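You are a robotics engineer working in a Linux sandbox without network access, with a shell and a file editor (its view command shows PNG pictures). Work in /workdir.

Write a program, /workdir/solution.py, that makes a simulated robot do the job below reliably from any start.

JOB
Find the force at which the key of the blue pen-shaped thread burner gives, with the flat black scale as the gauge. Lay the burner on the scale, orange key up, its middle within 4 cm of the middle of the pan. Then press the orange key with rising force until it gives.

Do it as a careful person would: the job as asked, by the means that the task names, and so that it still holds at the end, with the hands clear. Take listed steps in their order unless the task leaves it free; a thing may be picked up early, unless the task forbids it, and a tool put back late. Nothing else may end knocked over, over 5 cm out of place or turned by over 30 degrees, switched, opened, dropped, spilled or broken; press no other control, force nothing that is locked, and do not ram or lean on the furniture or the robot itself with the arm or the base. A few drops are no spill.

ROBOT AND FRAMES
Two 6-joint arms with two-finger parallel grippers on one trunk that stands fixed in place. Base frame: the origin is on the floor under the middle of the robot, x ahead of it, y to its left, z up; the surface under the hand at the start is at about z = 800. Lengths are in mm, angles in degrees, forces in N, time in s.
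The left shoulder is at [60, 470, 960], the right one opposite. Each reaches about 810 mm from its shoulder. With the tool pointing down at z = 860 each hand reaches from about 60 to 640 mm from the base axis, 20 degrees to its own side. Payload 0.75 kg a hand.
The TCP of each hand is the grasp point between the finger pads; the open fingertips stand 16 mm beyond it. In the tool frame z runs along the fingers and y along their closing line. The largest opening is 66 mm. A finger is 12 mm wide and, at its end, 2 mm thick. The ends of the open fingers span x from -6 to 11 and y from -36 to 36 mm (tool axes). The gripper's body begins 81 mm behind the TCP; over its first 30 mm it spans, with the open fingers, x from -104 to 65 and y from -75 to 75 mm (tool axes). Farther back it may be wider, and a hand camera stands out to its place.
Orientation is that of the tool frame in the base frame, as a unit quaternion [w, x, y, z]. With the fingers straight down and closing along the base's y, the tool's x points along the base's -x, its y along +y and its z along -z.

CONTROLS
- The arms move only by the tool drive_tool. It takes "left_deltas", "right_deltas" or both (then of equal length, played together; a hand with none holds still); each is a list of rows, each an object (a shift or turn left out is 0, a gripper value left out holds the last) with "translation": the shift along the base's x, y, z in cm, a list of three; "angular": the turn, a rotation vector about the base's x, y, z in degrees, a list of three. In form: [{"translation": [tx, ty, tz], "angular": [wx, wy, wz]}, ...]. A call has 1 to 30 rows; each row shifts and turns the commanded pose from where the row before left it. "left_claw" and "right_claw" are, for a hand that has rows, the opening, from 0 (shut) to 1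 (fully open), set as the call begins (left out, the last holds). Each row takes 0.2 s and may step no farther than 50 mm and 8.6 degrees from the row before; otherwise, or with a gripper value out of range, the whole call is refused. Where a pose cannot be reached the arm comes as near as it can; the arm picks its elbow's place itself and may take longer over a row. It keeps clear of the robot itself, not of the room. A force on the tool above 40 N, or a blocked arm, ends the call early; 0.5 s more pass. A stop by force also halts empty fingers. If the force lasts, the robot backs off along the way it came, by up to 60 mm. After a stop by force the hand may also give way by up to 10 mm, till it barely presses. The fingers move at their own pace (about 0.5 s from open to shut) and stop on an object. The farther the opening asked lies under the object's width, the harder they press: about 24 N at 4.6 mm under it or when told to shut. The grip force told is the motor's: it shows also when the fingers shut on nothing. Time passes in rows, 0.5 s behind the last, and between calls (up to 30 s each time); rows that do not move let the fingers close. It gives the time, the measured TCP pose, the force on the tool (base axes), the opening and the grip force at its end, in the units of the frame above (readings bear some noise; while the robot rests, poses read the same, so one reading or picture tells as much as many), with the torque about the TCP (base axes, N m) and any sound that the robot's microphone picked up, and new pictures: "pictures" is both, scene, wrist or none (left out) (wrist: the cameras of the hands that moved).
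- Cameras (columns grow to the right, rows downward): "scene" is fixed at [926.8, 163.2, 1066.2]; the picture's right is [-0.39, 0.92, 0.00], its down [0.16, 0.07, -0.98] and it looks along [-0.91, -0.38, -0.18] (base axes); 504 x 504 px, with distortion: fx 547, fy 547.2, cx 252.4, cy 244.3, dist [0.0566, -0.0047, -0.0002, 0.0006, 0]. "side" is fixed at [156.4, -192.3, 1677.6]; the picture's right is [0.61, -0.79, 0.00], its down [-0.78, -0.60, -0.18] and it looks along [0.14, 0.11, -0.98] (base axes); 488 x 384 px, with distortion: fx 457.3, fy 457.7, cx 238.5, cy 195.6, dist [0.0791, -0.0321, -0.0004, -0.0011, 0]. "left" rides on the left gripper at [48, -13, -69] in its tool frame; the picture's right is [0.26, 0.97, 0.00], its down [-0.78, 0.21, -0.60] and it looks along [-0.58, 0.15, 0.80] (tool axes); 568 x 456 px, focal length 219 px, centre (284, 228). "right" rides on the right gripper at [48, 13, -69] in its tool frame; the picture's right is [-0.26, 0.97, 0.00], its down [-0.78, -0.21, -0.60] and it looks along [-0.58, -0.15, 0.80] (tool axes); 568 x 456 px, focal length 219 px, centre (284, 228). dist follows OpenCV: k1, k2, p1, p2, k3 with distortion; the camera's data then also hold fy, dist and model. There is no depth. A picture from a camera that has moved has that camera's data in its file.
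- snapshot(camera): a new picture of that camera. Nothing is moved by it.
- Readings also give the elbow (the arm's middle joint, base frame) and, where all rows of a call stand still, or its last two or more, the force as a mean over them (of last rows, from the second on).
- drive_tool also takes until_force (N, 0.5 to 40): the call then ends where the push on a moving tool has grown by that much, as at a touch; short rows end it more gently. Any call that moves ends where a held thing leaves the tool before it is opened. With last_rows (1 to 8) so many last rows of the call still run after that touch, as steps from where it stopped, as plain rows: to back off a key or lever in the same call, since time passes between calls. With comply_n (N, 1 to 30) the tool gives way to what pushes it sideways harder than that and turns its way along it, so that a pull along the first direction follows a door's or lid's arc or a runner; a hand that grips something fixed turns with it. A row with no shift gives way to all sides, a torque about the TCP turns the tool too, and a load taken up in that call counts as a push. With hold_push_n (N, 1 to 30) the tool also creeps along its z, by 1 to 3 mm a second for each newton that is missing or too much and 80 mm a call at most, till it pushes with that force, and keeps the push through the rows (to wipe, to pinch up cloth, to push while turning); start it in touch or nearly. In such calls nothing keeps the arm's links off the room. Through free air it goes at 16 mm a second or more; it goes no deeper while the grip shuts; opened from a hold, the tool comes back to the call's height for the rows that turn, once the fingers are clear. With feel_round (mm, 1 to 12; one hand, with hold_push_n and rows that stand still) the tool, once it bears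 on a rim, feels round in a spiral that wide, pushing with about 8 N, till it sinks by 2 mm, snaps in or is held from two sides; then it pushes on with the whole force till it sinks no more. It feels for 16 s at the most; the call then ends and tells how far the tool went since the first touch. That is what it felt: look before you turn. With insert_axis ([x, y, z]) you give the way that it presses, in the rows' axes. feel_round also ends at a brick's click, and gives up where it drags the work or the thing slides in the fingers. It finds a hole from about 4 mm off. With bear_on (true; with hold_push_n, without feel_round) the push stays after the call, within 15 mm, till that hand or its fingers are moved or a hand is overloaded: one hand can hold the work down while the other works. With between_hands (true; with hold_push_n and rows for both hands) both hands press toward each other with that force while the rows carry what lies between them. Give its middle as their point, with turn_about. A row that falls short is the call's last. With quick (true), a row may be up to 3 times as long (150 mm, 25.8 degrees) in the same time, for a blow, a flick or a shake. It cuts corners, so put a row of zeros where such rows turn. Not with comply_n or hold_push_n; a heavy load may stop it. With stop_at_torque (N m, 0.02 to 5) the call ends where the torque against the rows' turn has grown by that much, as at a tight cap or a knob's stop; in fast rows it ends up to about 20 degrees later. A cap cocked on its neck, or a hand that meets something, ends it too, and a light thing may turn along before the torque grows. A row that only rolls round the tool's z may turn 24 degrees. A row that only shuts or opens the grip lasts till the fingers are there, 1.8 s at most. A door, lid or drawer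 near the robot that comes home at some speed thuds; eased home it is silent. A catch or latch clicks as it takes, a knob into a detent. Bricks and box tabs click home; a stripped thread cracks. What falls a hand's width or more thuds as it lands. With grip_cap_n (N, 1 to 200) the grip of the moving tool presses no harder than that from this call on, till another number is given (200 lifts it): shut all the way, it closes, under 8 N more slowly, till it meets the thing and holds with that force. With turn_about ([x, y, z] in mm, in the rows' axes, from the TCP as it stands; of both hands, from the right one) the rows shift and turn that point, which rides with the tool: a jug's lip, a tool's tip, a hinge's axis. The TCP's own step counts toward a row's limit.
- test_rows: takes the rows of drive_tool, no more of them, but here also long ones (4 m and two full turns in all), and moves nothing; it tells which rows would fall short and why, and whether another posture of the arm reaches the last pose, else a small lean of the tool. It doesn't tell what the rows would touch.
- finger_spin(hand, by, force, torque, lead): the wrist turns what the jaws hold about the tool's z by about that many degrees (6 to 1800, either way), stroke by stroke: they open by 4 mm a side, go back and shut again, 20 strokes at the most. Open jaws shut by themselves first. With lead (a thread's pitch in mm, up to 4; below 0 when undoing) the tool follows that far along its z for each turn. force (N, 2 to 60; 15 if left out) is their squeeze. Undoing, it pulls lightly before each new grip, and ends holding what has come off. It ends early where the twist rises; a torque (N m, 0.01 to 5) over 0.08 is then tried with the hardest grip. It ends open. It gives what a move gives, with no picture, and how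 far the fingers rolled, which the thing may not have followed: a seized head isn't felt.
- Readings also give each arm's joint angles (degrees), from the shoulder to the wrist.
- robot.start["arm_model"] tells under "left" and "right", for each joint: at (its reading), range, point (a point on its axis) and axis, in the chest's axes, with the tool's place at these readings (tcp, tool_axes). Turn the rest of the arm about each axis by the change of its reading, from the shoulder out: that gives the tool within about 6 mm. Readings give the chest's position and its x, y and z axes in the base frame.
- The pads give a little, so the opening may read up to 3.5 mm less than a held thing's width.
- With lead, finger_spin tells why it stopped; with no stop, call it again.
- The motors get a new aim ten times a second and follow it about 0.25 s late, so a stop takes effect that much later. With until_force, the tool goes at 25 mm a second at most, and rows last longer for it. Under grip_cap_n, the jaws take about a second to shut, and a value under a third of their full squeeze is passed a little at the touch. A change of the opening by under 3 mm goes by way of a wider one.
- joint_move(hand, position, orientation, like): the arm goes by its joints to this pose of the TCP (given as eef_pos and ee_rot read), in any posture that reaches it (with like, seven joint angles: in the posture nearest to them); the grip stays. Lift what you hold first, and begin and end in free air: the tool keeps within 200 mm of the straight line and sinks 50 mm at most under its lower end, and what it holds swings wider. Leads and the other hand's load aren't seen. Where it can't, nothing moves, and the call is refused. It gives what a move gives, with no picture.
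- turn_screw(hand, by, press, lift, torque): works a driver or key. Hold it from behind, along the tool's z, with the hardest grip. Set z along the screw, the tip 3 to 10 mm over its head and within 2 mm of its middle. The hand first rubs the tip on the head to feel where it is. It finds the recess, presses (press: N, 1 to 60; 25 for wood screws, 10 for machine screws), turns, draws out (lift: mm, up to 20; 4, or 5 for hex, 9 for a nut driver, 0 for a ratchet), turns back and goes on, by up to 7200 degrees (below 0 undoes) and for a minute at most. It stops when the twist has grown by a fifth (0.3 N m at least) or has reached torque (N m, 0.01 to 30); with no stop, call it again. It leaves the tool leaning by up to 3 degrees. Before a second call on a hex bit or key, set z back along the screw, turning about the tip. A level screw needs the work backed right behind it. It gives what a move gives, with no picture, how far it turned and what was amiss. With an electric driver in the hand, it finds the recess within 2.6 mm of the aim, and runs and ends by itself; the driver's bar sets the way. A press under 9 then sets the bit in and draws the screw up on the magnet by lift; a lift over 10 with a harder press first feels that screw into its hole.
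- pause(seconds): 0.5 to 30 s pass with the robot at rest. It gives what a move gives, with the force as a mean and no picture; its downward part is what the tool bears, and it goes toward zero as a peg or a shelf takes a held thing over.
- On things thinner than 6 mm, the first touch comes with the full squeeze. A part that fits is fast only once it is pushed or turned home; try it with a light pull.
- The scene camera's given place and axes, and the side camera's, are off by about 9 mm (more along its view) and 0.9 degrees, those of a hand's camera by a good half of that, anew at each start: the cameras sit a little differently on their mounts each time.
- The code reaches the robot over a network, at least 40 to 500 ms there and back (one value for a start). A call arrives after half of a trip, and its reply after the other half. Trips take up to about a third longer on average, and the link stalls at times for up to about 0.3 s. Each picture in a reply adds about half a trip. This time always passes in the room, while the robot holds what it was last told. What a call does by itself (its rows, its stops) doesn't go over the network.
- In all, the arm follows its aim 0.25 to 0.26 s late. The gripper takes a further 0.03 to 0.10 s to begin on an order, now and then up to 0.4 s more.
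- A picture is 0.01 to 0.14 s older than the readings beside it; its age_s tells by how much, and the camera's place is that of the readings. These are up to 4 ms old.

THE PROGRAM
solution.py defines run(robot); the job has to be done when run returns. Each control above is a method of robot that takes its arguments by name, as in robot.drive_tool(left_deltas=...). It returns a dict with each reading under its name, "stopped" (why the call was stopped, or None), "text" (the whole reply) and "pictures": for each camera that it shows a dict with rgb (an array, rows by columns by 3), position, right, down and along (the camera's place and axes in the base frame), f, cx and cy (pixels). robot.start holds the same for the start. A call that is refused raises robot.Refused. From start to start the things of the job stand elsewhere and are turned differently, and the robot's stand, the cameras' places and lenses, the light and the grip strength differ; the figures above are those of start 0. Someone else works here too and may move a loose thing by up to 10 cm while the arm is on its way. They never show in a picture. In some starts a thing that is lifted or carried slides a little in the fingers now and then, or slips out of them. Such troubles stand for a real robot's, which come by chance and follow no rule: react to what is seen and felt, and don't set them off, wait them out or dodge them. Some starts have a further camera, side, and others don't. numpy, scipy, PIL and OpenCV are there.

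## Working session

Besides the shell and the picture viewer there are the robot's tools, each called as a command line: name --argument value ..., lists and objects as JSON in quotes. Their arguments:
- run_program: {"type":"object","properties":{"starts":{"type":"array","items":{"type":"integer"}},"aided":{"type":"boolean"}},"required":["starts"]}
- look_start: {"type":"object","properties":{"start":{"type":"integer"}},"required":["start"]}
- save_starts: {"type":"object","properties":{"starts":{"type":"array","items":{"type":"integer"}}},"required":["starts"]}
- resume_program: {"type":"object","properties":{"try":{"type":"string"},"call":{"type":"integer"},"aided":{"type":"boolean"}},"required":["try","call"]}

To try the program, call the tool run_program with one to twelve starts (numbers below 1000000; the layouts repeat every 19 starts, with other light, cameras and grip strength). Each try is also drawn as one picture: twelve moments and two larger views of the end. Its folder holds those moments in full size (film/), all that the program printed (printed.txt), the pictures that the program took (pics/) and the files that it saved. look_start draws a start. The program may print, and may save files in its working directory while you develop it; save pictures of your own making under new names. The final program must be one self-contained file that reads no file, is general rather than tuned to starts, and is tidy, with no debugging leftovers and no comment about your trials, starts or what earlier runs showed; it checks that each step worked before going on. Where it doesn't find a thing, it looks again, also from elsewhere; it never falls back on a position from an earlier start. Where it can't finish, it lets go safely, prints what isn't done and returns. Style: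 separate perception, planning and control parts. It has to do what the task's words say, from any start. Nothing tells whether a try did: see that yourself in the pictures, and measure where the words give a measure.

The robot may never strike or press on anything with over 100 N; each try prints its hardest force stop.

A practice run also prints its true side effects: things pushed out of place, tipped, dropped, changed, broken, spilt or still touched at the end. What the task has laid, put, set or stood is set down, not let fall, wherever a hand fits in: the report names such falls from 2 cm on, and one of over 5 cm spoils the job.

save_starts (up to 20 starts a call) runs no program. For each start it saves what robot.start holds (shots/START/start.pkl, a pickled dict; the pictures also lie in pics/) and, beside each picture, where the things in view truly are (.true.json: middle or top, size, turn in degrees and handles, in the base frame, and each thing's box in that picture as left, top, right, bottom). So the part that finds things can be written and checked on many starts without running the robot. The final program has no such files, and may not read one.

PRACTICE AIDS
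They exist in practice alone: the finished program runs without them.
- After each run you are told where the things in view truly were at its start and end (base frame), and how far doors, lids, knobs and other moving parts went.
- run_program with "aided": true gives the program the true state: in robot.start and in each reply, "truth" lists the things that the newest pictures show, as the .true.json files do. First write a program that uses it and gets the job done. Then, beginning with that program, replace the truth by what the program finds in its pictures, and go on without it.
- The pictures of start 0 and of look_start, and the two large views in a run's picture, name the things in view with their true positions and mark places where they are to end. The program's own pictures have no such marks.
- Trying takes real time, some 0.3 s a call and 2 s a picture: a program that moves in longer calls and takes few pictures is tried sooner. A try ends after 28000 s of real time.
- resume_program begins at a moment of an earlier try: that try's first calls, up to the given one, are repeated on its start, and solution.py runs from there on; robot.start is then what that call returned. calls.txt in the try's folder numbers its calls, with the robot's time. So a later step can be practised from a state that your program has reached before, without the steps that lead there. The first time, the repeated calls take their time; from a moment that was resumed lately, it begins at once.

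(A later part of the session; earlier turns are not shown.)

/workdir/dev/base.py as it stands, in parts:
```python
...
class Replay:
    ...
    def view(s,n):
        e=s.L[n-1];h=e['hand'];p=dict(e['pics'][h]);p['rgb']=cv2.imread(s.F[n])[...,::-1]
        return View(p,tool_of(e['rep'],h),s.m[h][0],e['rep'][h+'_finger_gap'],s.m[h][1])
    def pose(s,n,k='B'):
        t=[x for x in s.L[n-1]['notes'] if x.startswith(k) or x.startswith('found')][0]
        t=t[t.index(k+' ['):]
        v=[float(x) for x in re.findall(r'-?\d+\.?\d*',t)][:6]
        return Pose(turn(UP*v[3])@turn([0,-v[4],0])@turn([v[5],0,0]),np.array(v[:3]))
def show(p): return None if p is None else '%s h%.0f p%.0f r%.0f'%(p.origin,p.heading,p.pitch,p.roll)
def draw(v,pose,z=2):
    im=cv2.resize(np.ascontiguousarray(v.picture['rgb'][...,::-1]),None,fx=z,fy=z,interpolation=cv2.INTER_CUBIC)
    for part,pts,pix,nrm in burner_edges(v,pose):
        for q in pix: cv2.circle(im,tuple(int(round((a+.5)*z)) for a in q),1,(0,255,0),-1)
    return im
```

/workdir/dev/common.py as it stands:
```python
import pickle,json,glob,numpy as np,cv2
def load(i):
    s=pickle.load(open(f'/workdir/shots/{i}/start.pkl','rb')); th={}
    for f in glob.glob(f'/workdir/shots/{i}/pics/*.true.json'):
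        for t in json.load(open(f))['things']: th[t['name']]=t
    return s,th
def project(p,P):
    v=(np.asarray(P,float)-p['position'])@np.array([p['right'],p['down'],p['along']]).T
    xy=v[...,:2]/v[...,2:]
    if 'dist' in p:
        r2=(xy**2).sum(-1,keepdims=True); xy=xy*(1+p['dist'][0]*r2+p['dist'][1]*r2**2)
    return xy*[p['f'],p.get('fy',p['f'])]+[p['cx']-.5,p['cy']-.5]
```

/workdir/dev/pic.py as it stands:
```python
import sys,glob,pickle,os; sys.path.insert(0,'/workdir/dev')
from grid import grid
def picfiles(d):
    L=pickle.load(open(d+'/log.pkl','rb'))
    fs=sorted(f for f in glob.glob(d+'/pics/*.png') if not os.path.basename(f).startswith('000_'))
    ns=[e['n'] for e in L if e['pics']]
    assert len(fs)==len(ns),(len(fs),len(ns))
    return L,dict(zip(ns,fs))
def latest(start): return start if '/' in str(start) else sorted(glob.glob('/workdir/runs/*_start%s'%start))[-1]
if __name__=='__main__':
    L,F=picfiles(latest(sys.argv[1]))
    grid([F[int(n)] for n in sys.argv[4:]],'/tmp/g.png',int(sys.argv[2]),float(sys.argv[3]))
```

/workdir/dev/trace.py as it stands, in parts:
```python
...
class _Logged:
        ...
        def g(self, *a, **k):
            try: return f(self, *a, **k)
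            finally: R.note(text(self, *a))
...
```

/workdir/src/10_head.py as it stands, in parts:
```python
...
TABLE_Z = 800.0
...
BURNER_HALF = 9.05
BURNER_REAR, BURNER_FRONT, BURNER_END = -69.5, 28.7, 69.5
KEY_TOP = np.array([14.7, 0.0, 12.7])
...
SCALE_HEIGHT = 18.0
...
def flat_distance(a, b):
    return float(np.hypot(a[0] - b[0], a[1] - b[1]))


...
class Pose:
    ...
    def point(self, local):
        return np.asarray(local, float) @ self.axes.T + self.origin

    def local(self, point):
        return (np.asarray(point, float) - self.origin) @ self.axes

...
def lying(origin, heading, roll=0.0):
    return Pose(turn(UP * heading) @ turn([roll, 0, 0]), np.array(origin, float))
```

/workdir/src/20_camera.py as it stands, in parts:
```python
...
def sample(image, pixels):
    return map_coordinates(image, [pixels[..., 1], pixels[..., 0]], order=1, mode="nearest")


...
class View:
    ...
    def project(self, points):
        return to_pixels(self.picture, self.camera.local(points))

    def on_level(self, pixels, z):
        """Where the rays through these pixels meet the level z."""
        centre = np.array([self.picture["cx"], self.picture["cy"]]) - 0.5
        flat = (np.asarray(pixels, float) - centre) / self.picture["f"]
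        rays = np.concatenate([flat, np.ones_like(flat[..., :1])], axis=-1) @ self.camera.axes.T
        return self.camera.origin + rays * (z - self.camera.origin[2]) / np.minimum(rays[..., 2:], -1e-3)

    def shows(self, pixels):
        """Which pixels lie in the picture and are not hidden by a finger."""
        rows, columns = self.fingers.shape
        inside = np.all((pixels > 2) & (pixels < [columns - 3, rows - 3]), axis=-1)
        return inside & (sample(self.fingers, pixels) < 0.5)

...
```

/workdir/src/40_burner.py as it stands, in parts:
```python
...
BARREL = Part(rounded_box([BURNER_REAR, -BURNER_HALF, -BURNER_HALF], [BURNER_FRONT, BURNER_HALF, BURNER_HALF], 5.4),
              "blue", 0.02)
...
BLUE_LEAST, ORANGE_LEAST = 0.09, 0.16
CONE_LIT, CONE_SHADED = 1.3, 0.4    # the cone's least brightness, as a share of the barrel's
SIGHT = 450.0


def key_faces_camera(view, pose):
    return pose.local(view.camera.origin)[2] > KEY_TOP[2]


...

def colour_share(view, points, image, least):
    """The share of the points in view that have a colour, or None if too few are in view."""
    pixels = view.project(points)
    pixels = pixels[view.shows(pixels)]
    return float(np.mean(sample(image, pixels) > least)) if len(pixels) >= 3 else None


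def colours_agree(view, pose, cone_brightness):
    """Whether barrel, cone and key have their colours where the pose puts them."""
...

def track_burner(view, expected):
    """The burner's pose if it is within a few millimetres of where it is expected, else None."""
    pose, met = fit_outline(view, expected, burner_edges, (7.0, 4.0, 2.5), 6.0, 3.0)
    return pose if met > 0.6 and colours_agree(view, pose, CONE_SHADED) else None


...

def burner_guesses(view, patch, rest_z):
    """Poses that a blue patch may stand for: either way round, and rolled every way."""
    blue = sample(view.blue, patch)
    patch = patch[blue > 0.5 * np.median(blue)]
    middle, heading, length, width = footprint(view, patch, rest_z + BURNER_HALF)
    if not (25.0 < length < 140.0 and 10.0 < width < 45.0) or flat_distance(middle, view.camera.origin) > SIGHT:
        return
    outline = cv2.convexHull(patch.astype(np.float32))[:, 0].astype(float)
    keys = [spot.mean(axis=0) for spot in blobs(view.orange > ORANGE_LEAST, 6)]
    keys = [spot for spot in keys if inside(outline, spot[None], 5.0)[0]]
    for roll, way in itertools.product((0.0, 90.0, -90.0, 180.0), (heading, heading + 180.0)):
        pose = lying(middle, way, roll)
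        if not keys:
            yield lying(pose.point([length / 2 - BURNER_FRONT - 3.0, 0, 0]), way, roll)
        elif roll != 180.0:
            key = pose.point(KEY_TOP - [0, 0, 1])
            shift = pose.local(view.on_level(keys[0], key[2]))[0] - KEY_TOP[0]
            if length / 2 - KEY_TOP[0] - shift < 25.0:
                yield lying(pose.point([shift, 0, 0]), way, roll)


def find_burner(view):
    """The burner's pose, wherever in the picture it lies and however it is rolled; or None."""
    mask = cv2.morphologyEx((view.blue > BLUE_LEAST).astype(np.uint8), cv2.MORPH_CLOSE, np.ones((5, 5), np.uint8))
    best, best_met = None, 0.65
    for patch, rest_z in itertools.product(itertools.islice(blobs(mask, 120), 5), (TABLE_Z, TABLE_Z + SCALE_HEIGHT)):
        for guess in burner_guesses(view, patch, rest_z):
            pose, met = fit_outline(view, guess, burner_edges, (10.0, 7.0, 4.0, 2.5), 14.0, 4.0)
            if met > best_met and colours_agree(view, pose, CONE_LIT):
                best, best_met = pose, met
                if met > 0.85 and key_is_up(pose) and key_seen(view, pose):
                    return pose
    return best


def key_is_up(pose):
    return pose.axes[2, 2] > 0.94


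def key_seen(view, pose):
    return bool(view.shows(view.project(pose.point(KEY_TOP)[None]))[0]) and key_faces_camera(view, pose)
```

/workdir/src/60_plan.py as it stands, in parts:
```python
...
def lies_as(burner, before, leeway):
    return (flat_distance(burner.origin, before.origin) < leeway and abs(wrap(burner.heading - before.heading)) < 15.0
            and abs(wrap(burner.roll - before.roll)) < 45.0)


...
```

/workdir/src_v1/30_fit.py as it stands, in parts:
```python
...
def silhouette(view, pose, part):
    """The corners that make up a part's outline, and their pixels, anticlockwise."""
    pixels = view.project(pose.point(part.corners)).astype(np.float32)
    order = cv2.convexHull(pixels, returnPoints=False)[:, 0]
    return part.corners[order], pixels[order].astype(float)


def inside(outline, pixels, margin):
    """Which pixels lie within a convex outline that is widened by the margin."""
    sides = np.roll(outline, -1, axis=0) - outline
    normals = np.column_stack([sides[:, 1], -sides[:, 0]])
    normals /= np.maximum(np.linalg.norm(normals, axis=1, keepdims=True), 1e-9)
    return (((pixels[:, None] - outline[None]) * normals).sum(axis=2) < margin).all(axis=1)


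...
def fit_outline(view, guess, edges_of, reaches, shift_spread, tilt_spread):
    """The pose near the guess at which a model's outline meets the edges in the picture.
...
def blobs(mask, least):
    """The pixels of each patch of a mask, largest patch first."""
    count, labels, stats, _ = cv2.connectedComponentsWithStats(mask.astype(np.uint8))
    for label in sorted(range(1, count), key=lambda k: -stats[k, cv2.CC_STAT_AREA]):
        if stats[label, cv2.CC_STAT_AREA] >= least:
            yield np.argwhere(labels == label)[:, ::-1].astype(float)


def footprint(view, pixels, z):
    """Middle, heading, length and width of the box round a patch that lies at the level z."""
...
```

View /tmp/g.png

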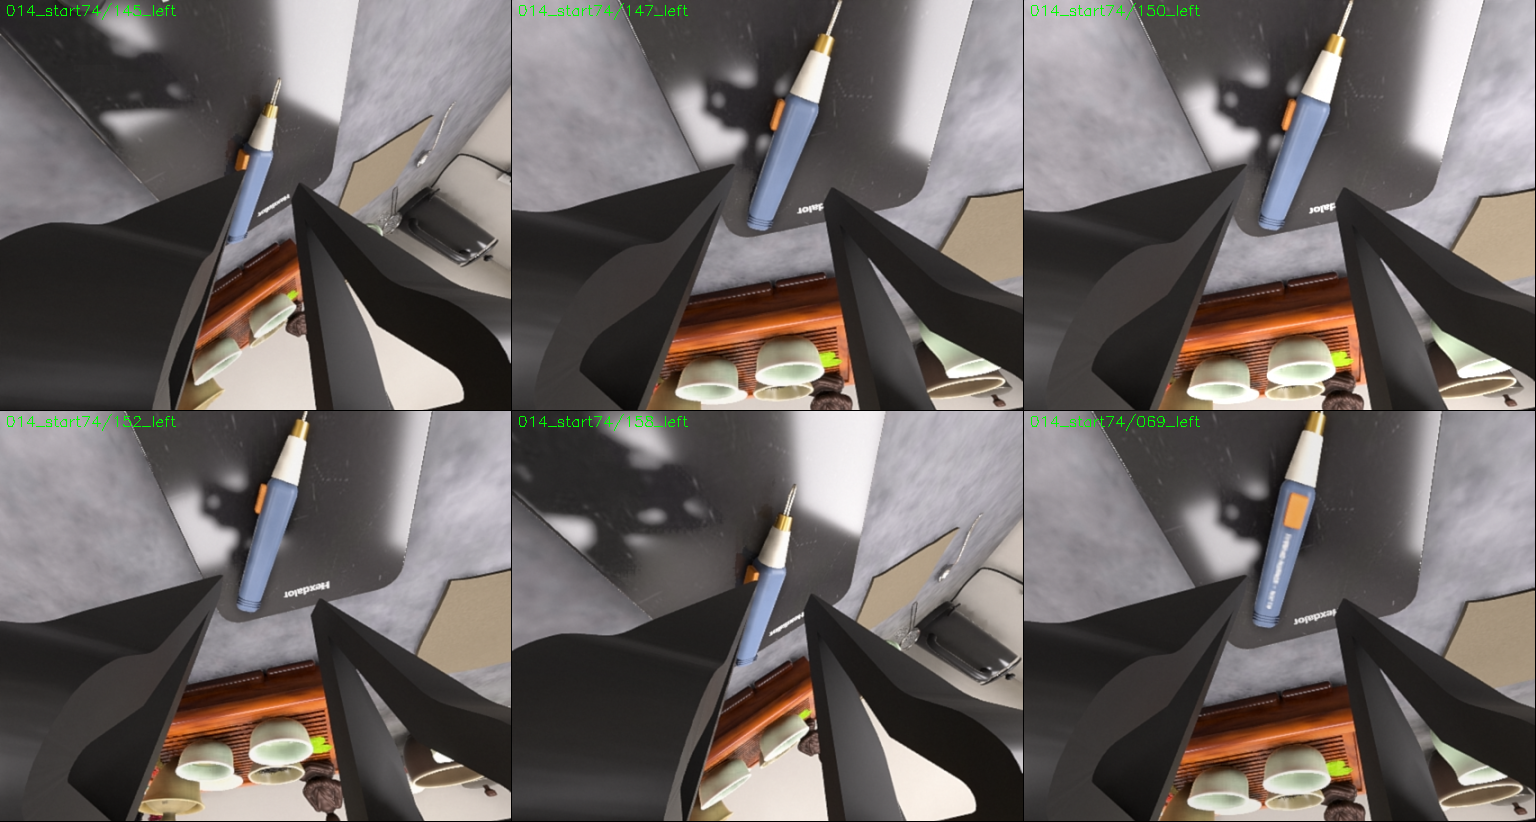

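```bash
cd /workdir; cat > dev/r1.py <<'E'
from base import *
R=Replay(74); ims=[]
for n in (56,86,113,127):
    v=R.view(n); p=R.pose(n); b=R.pose(n-1)
    print(n,'before',show(b),'got',show(p))
    t,m=fit_outline(v,b,burner_edges,(7.,4.,2.5),6.,3.); print('  track',show(t),m,colours_agree(v,t,CONE_SHADED))
    ims.append(np.vstack([draw(v,b,2)[100:560,330:830],draw(v,p,2)[100:560,330:830]]))
cv2.imwrite('/tmp/g.png',cv2.resize(np.hstack(ims),None,fx=.8,fy=.8))
E
python dev/r1.py
```

```text
56 before [361.1 147.4 830.4] h152 p0 r2 got [368.8 154.1 839.3] h151 p3 r-103
  track [358.7 154.6 831. ] h156 p-8 r7 0.48205128205128206 False
86 before [360.9 146.4 835.1] h151 p-3 r3 got [369.8 153.2 834.3] h152 p0 r-3
  track [318.  177.4 863.9] h153 p-8 r6 0.16161616161616163 False
113 before [373.2 135.1 831.7] h151 p3 r-178 got [367.4 139.  825.7] h153 p3 r-93
  track [400.5 143.7 803.6] h146 p-2 r-180 0.76 True
127 before [373.4 135.6 831.6] h151 p3 r-177 got [408.5 148.  794.9] h142 p-8 r180
  track [404.3 146.5 798.9] h143 p-6 r179 0.7972972972972973 True
```

View /tmp/g.png

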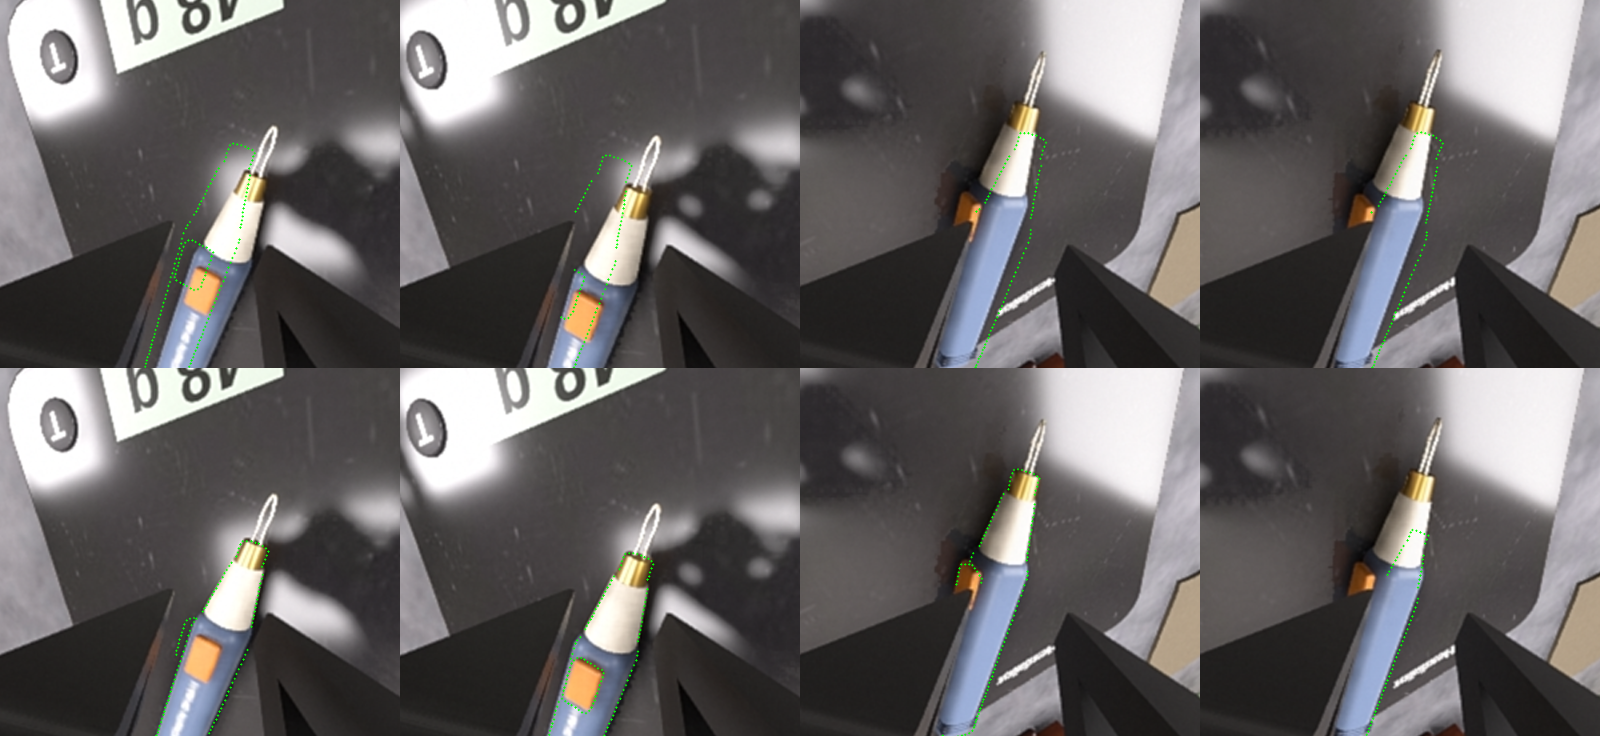

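```bash
cd /workdir; cp src/40_burner.py /tmp/40_old.py; python - <<'E'
p='src/40_burner.py'; s=open(p).read()
s=s.replace('''SIGHT = 450.0
''','''KEY_POINTS = np.array(list(itertools.product(np.linspace(9.0, 20.5, 5), (-3.5, 0.0, 3.5), (10.2, 11.2, 12.2))))
SIGHT = 450.0
''')
a=s.index('def colour_share'); b=s.index('def track_burner')
s=s[:a]+'''def key_evidence(view, pose):
    """Whether the key shows where the pose puts it: from 1 (wholly) by 0 (it would be hidden) to -1 (missing)."""
    here, behind = (view.project(pose.point(KEY_POINTS - [back, 0.0, 0.0])) for back in (0.0, 20.0))
    clear = view.shows(here)
    if not key_faces_camera(view, pose):
        clear &= ~inside(silhouette(view, pose, BARREL)[1], here, 0.5)
    least = np.maximum(sample(view.orange, behind) + 0.08, ORANGE_LEAST)
    return float(np.mean(clear * np.sign(sample(view.orange, here) - least)))


def rolled(pose, roll):
    return pose @ lying([0.0, 0.0, 0.0], 0.0, roll)


def roll_to_key(view, pose):
    """The barrel looks the same on each flat: the further roll that puts the key where it is seen."""
    return max((0.0, 90.0, -90.0, 180.0), key=lambda roll: key_evidence(view, rolled(pose, roll)) + 0.15 * (roll == 0))


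def colour_share(view, points, image, least):
    """The share of the points in view that have a colour, or None if too few are in view."""
    pixels = view.project(points)
    pixels = pixels[view.shows(pixels)]
    return float(np.mean(sample(image, pixels) > least)) if len(pixels) >= 3 else None


def colours_agree(view, pose, cone_brightness):
    """Whether barrel, cone and key have their colours where the pose puts them."""
    def line(low, high, y, z):
        return np.column_stack([np.linspace(low, high, 8), np.full(8, y), np.full(8, z)])

    flanks = np.vstack([line(-50.0, -5.0, y, z) for y, z in ((4, 4), (-4, 4), (4, -4), (-4, -4))])
    blue = colour_share(view, pose.point(flanks), view.blue, BLUE_LEAST * 0.7)
    barrel_white = np.median(sample(view.white, view.project(pose.point(flanks))))
    white = colour_share(view, pose.point(line(38.0, 44.0, 0, 0)), view.white - cone_brightness * barrel_white, 0.0)
    front_seen = key_evidence(view, pose) > 0.2 if white is None else white > 0.5
    return front_seen and (blue is None or blue > 0.5) and roll_to_key(view, pose) == 0.0


'''+s[b:]
a=s.index('def burner_guesses'); b=s.index('def key_is_up')
s=s[:a]+'''def burner_guesses(view, patch, rest_z):
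    """Poses that a blue patch may stand for: either way round, and placed by its key or by its front end."""
    blue = sample(view.blue, patch)
    patch = patch[blue > 0.5 * np.median(blue)]
    middle, heading, length, width = footprint(view, patch, rest_z + BURNER_HALF)
    if not (25.0 < length < 140.0 and 10.0 < width < 45.0) or flat_distance(middle, view.camera.origin) > SIGHT:
        return
    outline = cv2.convexHull(patch.astype(np.float32))[:, 0].astype(float)
    keys = [spot.mean(axis=0) for spot in blobs(view.orange > ORANGE_LEAST, 6)]
    keys = [view.on_level(spot, middle[2] + BURNER_HALF) for spot in keys if inside(outline, spot[None], 5.0)[0]]
    for way in (heading, heading + 180.0):
        pose = lying(middle, way)
        by_key = [pose.local(key)[0] - KEY_TOP[0] for key in keys[:1]]
        for shift in by_key + [length / 2 - BURNER_FRONT - 3.0]:
            if length / 2 - KEY_TOP[0] - shift < 25.0:
                yield lying(pose.point([shift, 0.0, 0.0]), way)


def find_burner(view, likely_roll=0.0):
    """The burner's pose, wherever in the picture it lies and however it is rolled; or None."""
    def fit(guess):
        return fit_outline(view, guess, burner_edges, (10.0, 7.0, 4.0, 2.5), 14.0, 4.0)

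    mask = cv2.morphologyEx((view.blue > BLUE_LEAST).astype(np.uint8), cv2.MORPH_CLOSE, np.ones((5, 5), np.uint8))
    best, best_score = None, 0.0
    for patch, rest_z in itertools.product(itertools.islice(blobs(mask, 120), 5), (TABLE_Z, TABLE_Z + SCALE_HEIGHT)):
        for guess in burner_guesses(view, patch, rest_z):
            pose, met = fit(rolled(guess, likely_roll))
            if further := roll_to_key(view, pose):
                pose, met = fit(rolled(guess, likely_roll + further))
            score = met + min(key_evidence(view, pose), 0.3)
            if met > 0.65 and score > best_score and colours_agree(view, pose, CONE_LIT):
                best, best_score = pose, score
                if score > 1.15:
                    return pose
    return best


def key_is_up(pose):
    return pose.axes[2, 2] > 0.94
'''
open(p,'w').write(s)
E
grep -n "key_seen" src/*.py
cat > dev/r2.py <<'E'
from base import *
from multiprocessing import Pool
old={}; exec(''.join(open(f if '40_' not in f else '/tmp/40_old.py').read() for f in sorted(glob.glob('/workdir/src/[1-9]*.py'))),old)
def one(d):
    R=Replay(d); out=[]; cnt=0; tn=to=0
    for e in R.L:
        n=e['n']
        if n not in R.F or not any(x.startswith('B [') for x in e['notes']): continue
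        if e['hand'] not in R.m: continue
        v=R.view(n); p=R.pose(n); cnt+=1
        t=time.process_time(); a=find_burner(v); tn+=time.process_time()-t
        t=time.process_time(); b=old['find_burner'](v); to+=time.process_time()-t
        tr=track_burner(v,p)
        def same(q): return q is not None and np.linalg.norm(q.origin-p.origin)<5 and lies_as(q,p,5)
        if not same(a) or not same(tr): out.append('%s %d %s noted %s | new %s | old %s | track %s'%(d[-11:],n,e['by'].split('<')[0],show(p),'=' if same(a) else show(a),'=' if same(b) else show(b),'=' if same(tr) else show(tr)))
    return d,cnt,tn,to,out
ds=sum([sorted(glob.glob('/workdir/runs/%s*'%a)) for a in sys.argv[1:]],[])
with Pool(os.cpu_count()) as P:
    for d,cnt,tn,to,out in P.imap(one,ds):
        print(d[-11:],cnt,'t new %.2f old %.2f'%(tn/cnt,to/cnt),len(out)); [print('   ',o[11:]) for o in out]
E
nproc; time OMP_NUM_THREADS=1 python dev/r2.py 012 2>&1 | cut -c1-220
```

```text
2
012_start57 13 t new 0.11 old 0.04 0
012_start58 16 t new 0.10 old 0.04 0
012_start59 46 t new 0.21 old 0.40 11
     49 look noted [390.8 -22.5 824.6] h-143 p-4 r-101 | new [391.2 -22.3 825.8] h-143 p-2 r-56 | old = | track =
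     53 go noted [389.9 -35.3 825.3] h-142 p1 r-99 | new None | old None | track =
     54 go noted [389.2 -35.4 824.7] h-142 p1 r-99 | new None | old None | track =
     61 go noted [391.  -10.6 820.8] h-142 p3 r-91 | new [384.4 -19.3 826.1] h-141 p1 r-99 | old [384.4 -19.4 826.2] h-141 p1 r-100 | track [386.  -19.1 828.8] h-140 p5 r-101
     64 go noted [383.4 -19.8 824.9] h-141 p1 r-99 | new None | old None | track =
     65 go noted [383.1 -20.  824.2] h-141 p1 r-99 | new None | old None | track =
     66 go noted [383.  -19.7 823.8] h-141 p0 r-99 | new None | old None | track =
     77 go noted [381.3 -22.8 824.6] h-140 p1 r-100 | new None | old None | track =
     78 go noted [380.7 -22.3 824. ] h-141 p1 r-99 | new None | old None | track =
     107 go noted [389.4 -37.9 825.5] h-142 p1 r-99 | new None | old None | track =
     108 go noted [388.9 -38.1 824.6] h-142 p1 r-100 | new None | old None | track =
012_start60 10 t new 0.07 old 0.05 0
012_start61 16 t new 0.12 old 0.04 0
012_start62 11 t new 0.09 old 0.05 0
012_start63 10 t new 0.12 old 0.08 0
012_start64 15 t new 0.10 old 0.05 0
012_start65 10 t new 0.09 old 0.05 0
012_start66 10 t new 0.07 old 0.05 0
012_start67 10 t new 0.09 old 0.05 0
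012_start68 16 t new 0.12 old 0.07 0
real	0m38.423s
user	1m1.326s
sys	0m0.846s
```

```bash
cd /workdir; python - <<'E'
p='src/40_burner.py'; s=open(p).read()
s=s.replace("if further := roll_to_key(view, pose):","if further := roll_to_key(view, lying(pose.origin, pose.heading, likely_roll)):")
open(p,'w').write(s)
E
time OMP_NUM_THREADS=1 python dev/r2.py 012_start59 013 014 2>&1 | cut -c1-200 | grep -v "new None | old None | track =" | awk '/^0/{c=0} {c++; if(c<22) print}'
```

```text
012_start59 46 t new 0.20 old 0.37 10
     61 go noted [391.  -10.6 820.8] h-142 p3 r-91 | new [384.4 -19.3 826.1] h-141 p1 r-99 | old [384.4 -19.4 826.2] h-141 p1 r-100 | track [386.  -19.1 828.8] h-140 p5 r-101
013_start69 85 t new 0.21 old 0.23 37
     87 go noted [420.5  79.  837.2] h156 p1 r-97 | new [458.5  87.1 814.4] h146 p-7 r94 | old [458.5  87.1 814.4] h146 p-7 r-176 | track =
     116 go noted [434.5  91.6 836.4] h165 p6 r-87 | new [436.9  92.1 829.4] h164 p2 r-3 | old [436.9  92.1 829.4] h164 p2 r-3 | track =
     122 go noted [430.   93.  833.4] h162 p3 r-5 | new [429.8  90.4 825.8] h162 p4 r-6 | old [429.8  90.4 825.8] h162 p4 r-6 | track [429.7  90.4 826. ] h162 p4 r-6
     176 go noted [413.4 102.1 835. ] h154 p0 r-101 | new [447.8 106.  816.9] h147 p-4 r180 | old [447.8 106.  816.9] h147 p-4 r180 | track =
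     200 go noted [422.2 112.1 832.7] h160 p-4 r-3 | new [420.9 110.  826.4] h156 p4 r-4 | old [420.3 112.5 832.4] h155 p8 r-114 | track =
     229 go noted [439.   87.1 835.2] h162 p-1 r-100 | new [475.6  99.1 813.2] h151 p-8 r89 | old [475.6  99.1 813.2] h151 p-8 r179 | track =
     311 go noted [407.   79.9 835.9] h152 p1 r-100 | new [446.7  83.2 815.3] h143 p-4 r89 | old [444.9  83.9 815.4] h143 p-5 r-180 | track =
013_start70 66 t new 0.08 old 0.06 66
     5 go noted [ 299.9 -132.5  807.6] h131 p5 r1 | new [ 301.5 -128.2  814.2] h130 p5 r1 | old [ 301.5 -128.2  814.2] h130 p5 r1 | track [ 301.4 -128.3  814.1] h129 p5 r2
     6 go noted [ 305.1 -134.1  806.6] h130 p5 r3 | new [ 306.5 -130.1  813.3] h129 p5 r3 | old [ 306.5 -130.1  813.3] h129 p5 r3 | track [ 306.5 -130.2  813.2] h129 p5 r3
     7 go noted [ 306.4 -134.5  806.3] h130 p4 r2 | new [ 307.7 -130.5  813.1] h129 p4 r1 | old [ 307.7 -130.5  813.1] h129 p4 r1 | track [ 307.7 -130.6  812.9] h129 p4 r2
     8 go noted [ 309.1 -135.2  806.6] h130 p4 r2 | new [ 310.3 -131.3  813.3] h129 p4 r2 | old [ 310.3 -131.3  813.4] h129 p4 r2 | track [ 310.4 -131.4  813.1] h129 p4 r2
     9 go noted [ 309.2 -135.2  806.5] h130 p4 r2 | new [ 310.5 -131.3  813.3] h129 p4 r2 | old [ 310.5 -131.3  813.3] h129 p4 r2 | track [ 310.6 -131.5  812.9] h129 p4 r1
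     16 go noted [ 299.9 -132.7  807.2] h131 p5 r1 | new [ 301.6 -128.4  813.9] h130 p5 r1 | old [ 301.6 -128.4  813.9] h130 p5 r1 | track [ 301.6 -128.4  813.9] h130 p5 r1
     17 go noted [ 305.  -134.   806.5] h130 p5 r3 | new [ 306.3 -130.   813.2] h129 p5 r3 | old [ 306.3 -130.   813.3] h129 p5 r3 | track [ 306.3 -130.   813.2] h129 p5 r3
     18 go noted [ 306.3 -134.6  806.5] h130 p4 r3 | new [ 307.7 -130.6  813.3] h129 p4 r1 | old [ 307.7 -130.6  813.3] h129 p4 r1 | track [ 307.7 -130.6  813.1] h129 p4 r2
     19 go noted [ 308.9 -135.1  806.6] h130 p4 r2 | new [ 310.2 -131.1  813.3] h129 p4 r1 | old [ 310.2 -131.1  813.3] h129 p4 r1 | track [ 310.3 -131.3  812.9] h129 p4 r1
     20 go noted [ 309.2 -135.1  806.3] h130 p4 r2 | new [ 310.4 -131.1  813.1] h129 p4 r1 | old [ 310.4 -131.1  813.1] h129 p4 r1 | track [ 310.5 -131.3  812.8] h129 p4 r1
     27 go noted [ 299.9 -132.6  807.4] h131 p5 r1 | new [ 301.5 -128.3  814. ] h130 p5 r1 | old [ 301.5 -128.3  814. ] h130 p5 r1 | track [ 301.5 -128.3  814.1] h130 p5 r1
     28 go noted [ 305.1 -134.1  806.6] h130 p5 r3 | new [ 306.4 -130.2  813.3] h129 p5 r3 | old [ 306.4 -130.2  813.3] h129 p5 r3 | track [ 306.4 -130.2  813.3] h129 p5 r3
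     29 go noted [ 306.5 -134.3  806.5] h130 p5 r3 | new [ 307.9 -130.2  813.3] h129 p5 r1 | old [ 307.9 -130.3  813.3] h129 p5 r1 | track [ 307.9 -130.4  813.1] h129 p5 r2
     30 go noted [ 309.2 -135.2  806.4] h130 p4 r3 | new [ 310.4 -131.3  813.2] h129 p4 r2 | old [ 310.4 -131.3  813.1] h129 p4 r2 | track [ 310.5 -131.5  812.8] h129 p4 r2
     31 go noted [ 309.4 -135.2  806.3] h130 p4 r2 | new [ 310.6 -131.3  813. ] h129 p4 r2 | old [ 310.6 -131.3  813. ] h129 p4 r2 | track [ 310.7 -131.4  812.7] h129 p4 r1
     38 go noted [ 300.1 -132.4  807.4] h131 p5 r1 | new [ 301.7 -128.1  814. ] h130 p5 r1 | old [ 301.7 -128.1  814.1] h130 p5 r1 | track [ 301.8 -128.1  814. ] h130 p5 r1
     39 go noted [ 305.  -134.1  806.7] h130 p5 r3 | new [ 306.4 -130.1  813.5] h129 p5 r3 | old [ 306.4 -130.1  813.5] h129 p5 r3 | track [ 306.4 -130.1  813.4] h129 p5 r3
     40 go noted [ 306.5 -134.5  806.7] h130 p5 r3 | new [ 307.8 -130.5  813.5] h129 p5 r1 | old [ 307.8 -130.5  813.5] h129 p5 r1 | track [ 307.8 -130.6  813.3] h129 p4 r2
     41 go noted [ 309.2 -134.9  806.4] h130 p4 r2 | new [ 310.4 -130.9  813.3] h129 p4 r2 | old [ 310.4 -130.9  813.3] h129 p4 r2 | track [ 310.4 -131.1  812.9] h129 p4 r2
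     42 go noted [ 309.2 -134.8  806.5] h130 p4 r2 | new [ 310.4 -130.9  813.3] h129 p4 r2 | old [ 310.4 -130.9  813.3] h129 p4 r2 | track [ 310.5 -131.   813. ] h129 p4 r2
013_start71 56 t new 0.25 old 0.44 19
     73 go noted [373.7  89.1 835.8] h142 p2 r99 | new None | old [374.3  86.  830.5] h143 p-2 r-80 | track =
     74 go noted [373.8  89.1 835.1] h142 p2 r97 | new None | old [374.   87.1 831.9] h143 p-1 r-79 | track =
     102 go noted [380.5  71.3 834.5] h141 p2 r1 | new None | old [380.4  70.9 833.6] h141 p1 r-87 | track =
     124 go noted [374.   55.  832.6] h137 p4 r-177 | new [374.   54.8 833.4] h137 p4 r-89 | old = | track None
     125 go noted [375.9  56.3 831.1] h138 p3 r-172 | new [375.7  55.9 833.1] h138 p4 r-85 | old = | track None
     126 go noted [377.2  56.7 831.3] h138 p3 r-179 | new [378.6  55.  832.5] h139 p5 r-96 | old = | track None
     127 go noted [377.7  56.9 830.5] h138 p2 r-179 | new [380.   53.8 833.6] h139 p7 r-91 | old = | track None
     147 look noted [364.1  82.3 833.8] h152 p4 r-177 | new [366.7  80.  839.4] h153 p13 r-89 | old = | track None
     148 go noted [363.7  85.1 830.7] h153 p2 r-175 | new [362.7  84.9 835.3] h153 p6 r-89 | old = | track None
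     149 go noted [360.7  86.5 831.3] h155 p6 r-174 | new [360.4  86.3 831.8] h156 p6 r-87 | old [360.4  86.3 831.8] h156 p6 r-87 | track =
     150 go noted [360.4  85.5 832.1] h156 p6 r-172 | new [364.3  88.9 827. ] h155 p3 r-99 | old = | track None
     151 go noted [362.2  86.1 830.8] h156 p5 r-173 | new None | old None | track None
     157 go noted [368.5  82.  829.7] h145 p2 r-176 | new [366.4  82.1 835.4] h146 p6 r-93 | old = | track None
     162 go noted [391.3  84.  809.1] h143 p1 r-87 | new [364.5  83.8 830. ] h147 p4 r-94 | old [364.5  83.8 830. ] h147 p4 r-94 | track [395.6  85.9 803.1] h140 p-3 r-88
     166 go noted [385.5  84.  813.7] h144 p1 r-97 | new [365.1  84.1 829.6] h147 p4 r-93 | old [365.1  84.1 829.6] h147 p4 r-93 | track [391.9  85.  807.4] h142 p-1 r-98
013_start73 71 t new 0.20 old 0.13 12
     94 go noted [336.   21.9 823.7] h-129 p3 r-100 | new [366.8  70.5 807.6] h44 p8 r175 | old [335.3  23.5 820.9] h-129 p1 r166 | track =
013_start74 31 t new 0.20 old 0.17 6
     83 go noted [371.4 139.4 824.6] h152 p1 r-92 | new [424.5 149.9 798.4] h134 p-11 r87 | old None | track =
014_start69 33 t new 0.15 old 0.15 8
014_start70 43 t new 0.14 old 0.16 15
     86 go noted [393.1 152.4 811.3] h141 p-3 r-91 | new [370.8 149.9 832.5] h147 p5 r-94 | old [370.9 149.9 832.3] h146 p5 r-94 | track [371.  149.8 832.4] h146 p4 r-93
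     88 go noted [375.7 153.9 829.1] h146 p2 r-102 | new [405.9 155.5 809. ] h137 p-5 r88 | old [405.9 155.5 809. ] h137 p-5 r178 | track =
     106 go noted [377.2 158.6 829.3] h146 p3 r-94 | new [419.7 160.4 805.5] h136 p-5 r89 | old [419.7 160.4 805.5] h136 p-5 r179 | track =
014_start73 41 t new 0.15 old 0.14 13
     100 go noted [334.6  23.9 823.8] h-120 p2 r-100 | new [347.4  52.6 815.3] h55 p7 r-178 | old [347.4  52.6 815.3] h55 p7 r-178 | track =
014_start74 47 t new 0.17 old 0.24 20
     56 go noted [368.8 154.1 839.3] h151 p3 r-103 | new [369.2 152.6 835.2] h152 p-0 r-2 | old = | track None
     62 go noted [369.1 154.8 838.5] h151 p2 r-101 | new [369.6 153.5 834.8] h152 p-0 r-2 | old = | track None
     68 go noted [369.  155.2 838.6] h151 p3 r-100 | new [369.7 153.6 834.7] h152 p0 r-2 | old = | track None
     74 go noted [369.1 154.6 837.9] h151 p2 r-101 | new [369.5 153.3 834.5] h152 p-0 r-2 | old = | track None
     80 go noted [369.  155.1 838.4] h151 p3 r-100 | new [369.6 153.5 834.7] h152 p-0 r-2 | old = | track None
     111 go noted [373.1 135.1 831.3] h151 p1 r-177 | new [373.4 134.4 833.6] h151 p4 r-88 | old = | track None
     112 approach noted [373.2 135.1 831.7] h151 p3 r-178 | new [372.5 135.  834.4] h151 p4 r-90 | old = | track None
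     118 go noted [373.  136.9 829.5] h151 p0 r-173 | new [373.1 136.1 832.2] h151 p3 r-88 | old = | track None
     122 go noted [373.3 135.1 831.3] h151 p2 r-177 | new [373.4 134.5 833.3] h151 p4 r-88 | old = | track None
     125 go noted [372.8 135.3 831.7] h151 p2 r-177 | new [372.4 135.1 833.6] h151 p3 r-88 | old = | track None
     126 approach noted [373.4 135.6 831.6] h151 p3 r-177 | new [372.9 135.3 833.7] h151 p3 r-90 | old = | track None
     132 go noted [373.1 136.7 829.7] h151 p0 r-173 | new [373.1 136.  832.2] h152 p3 r-88 | old = | track None
     136 go noted [373.1 135.4 831.5] h151 p2 r-178 | new [373.3 134.8 833.6] h151 p4 r-88 | old = | track None
     137 approach noted [373.3 135.3 831.6] h151 p2 r-178 | new [373.5 134.6 833.9] h151 p5 r-89 | old = | track None
     142 go noted [373.2 136.8 829.9] h151 p0 r-174 | new [373.2 136.2 832.2] h151 p2 r-88 | old = | track None
     146 go noted [373.  135.3 831.5] h151 p2 r93 | new [373.  134.9 832.9] h151 p3 r-88 | old = | track None
real	2m5.603s
user	3m47.082s
sys	0m0.904s
```

```bash
cd /workdir; cat dev/t1.py; time python dev/t1.py 'range(19)' 2>&1 | tail -45 | cut -c1-200
```

```text
exec(open('dev/base.py').read())
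rng=eval(sys.argv[1]); DD=[]
for i in rng:
    s,th=load(i); b=th['thread burner']; sc=th['tea scale pan']
    for h in HANDS:
        v=start_view(s,h); t=time.time(); p=find_burner(v); t1=time.time(); q=find_scale(v); t2=time.time()
        tb=lying(b['centre'],b['yaw']); vis=v.shows(v.project(tb.point([[-60,0,0],[0,0,0],[15,0,12],[40,0,0]]))).astype(int)
        ts=lying(np.array(sc['top'])-[104,0,0],0); vs=v.shows(v.project(ts.point([[-12,30,0],[12,30,0],[-12,-30,0],[12,-30,0]]))).astype(int)
        print(i,h[0],v.tool.origin.round(),vis,None if p is None else ((p.origin-b['centre']).round(),round(wrap(p.heading-b['yaw'])),round(p.roll)),'%.1f'%(t1-t),'|',vs,None if q is None else ((q.point(PAN_MIDDLE)-sc['top']).round(),round(q.heading),read_display(v,q)),'%.1f'%(t2-t1))
0 l [352.  35. 968.] [0 1 0 0] None 0.1 | [1 1 0 1] None 0.1
0 r [ 379. -340. 1090.] [0 1 1 1] (array([-2., -9.,  7.]), 1, -1) 0.1 | [0 0 0 0] None 0.0
1 l [339. 103. 998.] [1 1 1 1] (array([-9.,  4.,  3.]), -1, 0) 0.1 | [1 1 1 1] (array([-5.,  2.,  2.]), -1, 0) 0.0
1 r [ 322. -147. 1050.] [1 1 1 1] (array([  1., -19.,  -3.]), 2, -1) 0.1 | [1 1 1 1] (array([ -6., -20., -12.]), 2, 0) 0.1
2 l [286. -47. 967.] [0 0 0 0] None 0.0 | [1 1 1 1] (array([-7., -2.,  5.]), -1, 0) 0.0
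2 r [ 323. -348. 1092.] [1 1 1 1] (array([22.,  6., -4.]), -2, -4) 0.0 | [0 0 0 0] None 0.1
3 l [287. -34. 967.] [0 0 0 0] None 0.0 | [1 1 1 1] (array([ 2., 11.,  2.]), -1, 0) 0.0
3 r [ 325. -385. 1019.] [1 1 1 0] (array([ 2.,  5., 10.]), 2, 2) 0.0 | [0 0 0 0] None 0.0
4 l [326. 139. 997.] [1 0 0 0] None 0.2 | [1 1 1 1] (array([-5., -8.,  5.]), -1, 0) 0.1
4 r [ 266. -115. 1078.] [1 1 1 1] (array([ 6., 14.,  5.]), 1, -1) 0.0 | [1 1 1 1] None 0.0
5 l [ 284.   59. 1066.] [1 1 1 1] (array([ 2.,  2., -1.]), 3, -3) 0.1 | [1 1 1 1] (array([-5.,  3.,  4.]), 3, 0) 0.0
5 r [ 311. -169. 1065.] [1 1 1 1] (array([-9.,  9.,  8.]), -1, 0) 0.1 | [0 0 0 0] None 0.0
6 l [354. -10. 966.] [0 0 0 0] None 0.0 | [0 1 0 0] None 0.0
6 r [ 400. -424. 1014.] [0 0 0 0] None 0.0 | [0 0 0 0] None 0.1
7 l [ 313.  166. 1079.] [1 1 1 1] (array([-12., -12.,  -8.]), -1, -2) 0.1 | [1 1 1 1] (array([-13.,  -6.,   3.]), -1, 0) 0.1
7 r [341. -94. 969.] [1 1 1 1] (array([-4., -3., -1.]), 0, -3) 0.1 | [0 0 0 0] None 0.0
8 l [ 341.   97. 1044.] [1 1 1 1] (array([ 2., -8.,  4.]), -1, 1) 0.1 | [1 1 0 1] (array([ 5., -7.,  1.]), -1, 0) 0.1
8 r [ 362. -210. 1045.] [1 1 1 1] (array([ -0., -16.,  -2.]), 0, -2) 0.1 | [0 0 0 0] None 0.0
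9 l [288. -33. 967.] [0 0 0 0] None 0.0 | [1 1 1 1] (array([-4., -2.,  7.]), 3, 0) 0.1
9 r [ 291. -355.  996.] [0 1 1 1] (array([ 1., -6.,  2.]), -1, 1) 0.0 | [1 1 1 1] (array([ 6., -9., -3.]), -2, 0) 0.1
10 l [354. -11. 970.] [0 0 0 0] None 0.0 | [0 1 0 1] (array([14.,  6., -1.]), 1, 0) 0.1
10 r [ 397. -449. 1006.] [0 0 0 0] None 0.0 | [0 0 0 0] None 0.0
11 l [349.  61. 968.] [0 0 0 0] (array([ 12.,  27., -13.]), 1, -8) 0.0 | [1 1 1 1] (array([ 4., 25., -0.]), 2, 0) 0.1
11 r [ 398. -369. 1022.] [1 0 0 0] None 0.2 | [0 0 0 0] None 0.0
12 l [352.  44. 996.] [1 0 0 0] None 0.2 | [1 1 1 1] (array([ 4., 11., 10.]), 2, 0) 0.0
12 r [ 294. -198. 1098.] [1 1 1 1] (array([-2., 12.,  6.]), -3, -1) 0.1 | [1 1 1 1] (array([11.,  2., 13.]), -3, 0) 0.0
13 l [ 282.   68. 1066.] [1 1 1 1] (array([-10.,  -6.,   6.]), -2, 2) 0.0 | [1 1 1 1] (array([ -1., -10.,  11.]), -2, 0) 0.0
13 r [ 352. -226.  997.] [1 1 1 0] None 0.2 | [0 0 0 0] None 0.0
14 l [350.  51. 968.] [0 0 0 0] None 0.0 | [1 1 0 1] None 0.0
14 r [ 379. -285. 1011.] [0 0 0 0] None 0.0 | [0 0 0 0] None 0.0
15 l [ 332.  125. 1018.] [0 1 1 1] (array([  2., -14.,  26.]), 3, 2) 0.0 | [1 1 1 1] (array([-22., -17.,   2.]), 5, 0) 0.1
15 r [ 328. -132.  999.] [1 1 1 1] (array([ 4., -7., -2.]), -1, -2) 0.1 | [0 0 0 0] None 0.0
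16 l [ 346.   78. 1008.] [0 1 1 1] (array([-19.,  23.,  -3.]), -5, 8) 0.1 | [0 1 0 1] None 0.1
16 r [ 304. -183. 1098.] [1 1 1 1] (array([12., -9.,  2.]), 0, 1) 0.1 | [0 1 0 1] (array([ 14., -11.,  -4.]), -1, 0) 0.1
17 l [386. 161. 970.] [0 0 0 0] None 0.0 | [0 0 0 0] None 0.1
17 r [ 363. -207. 1019.] [1 1 1 1] (array([-0., -4., -1.]), 2, -1) 0.1 | [0 0 0 0] None 0.0
18 l [287. -46. 970.] [1 1 1 1] (array([-4., 20., -6.]), -2, -2) 0.1 | [1 1 1 1] (array([ 1., 19.,  8.]), -2, 0) 0.1
18 r [ 281. -345. 1038.] [1 1 1 1] (array([5., 3., 3.]), -3, 0) 0.1 | [0 0 0 0] None 0.0
real	0m9.823s
user	0m9.634s
sys	0m0.363s
```

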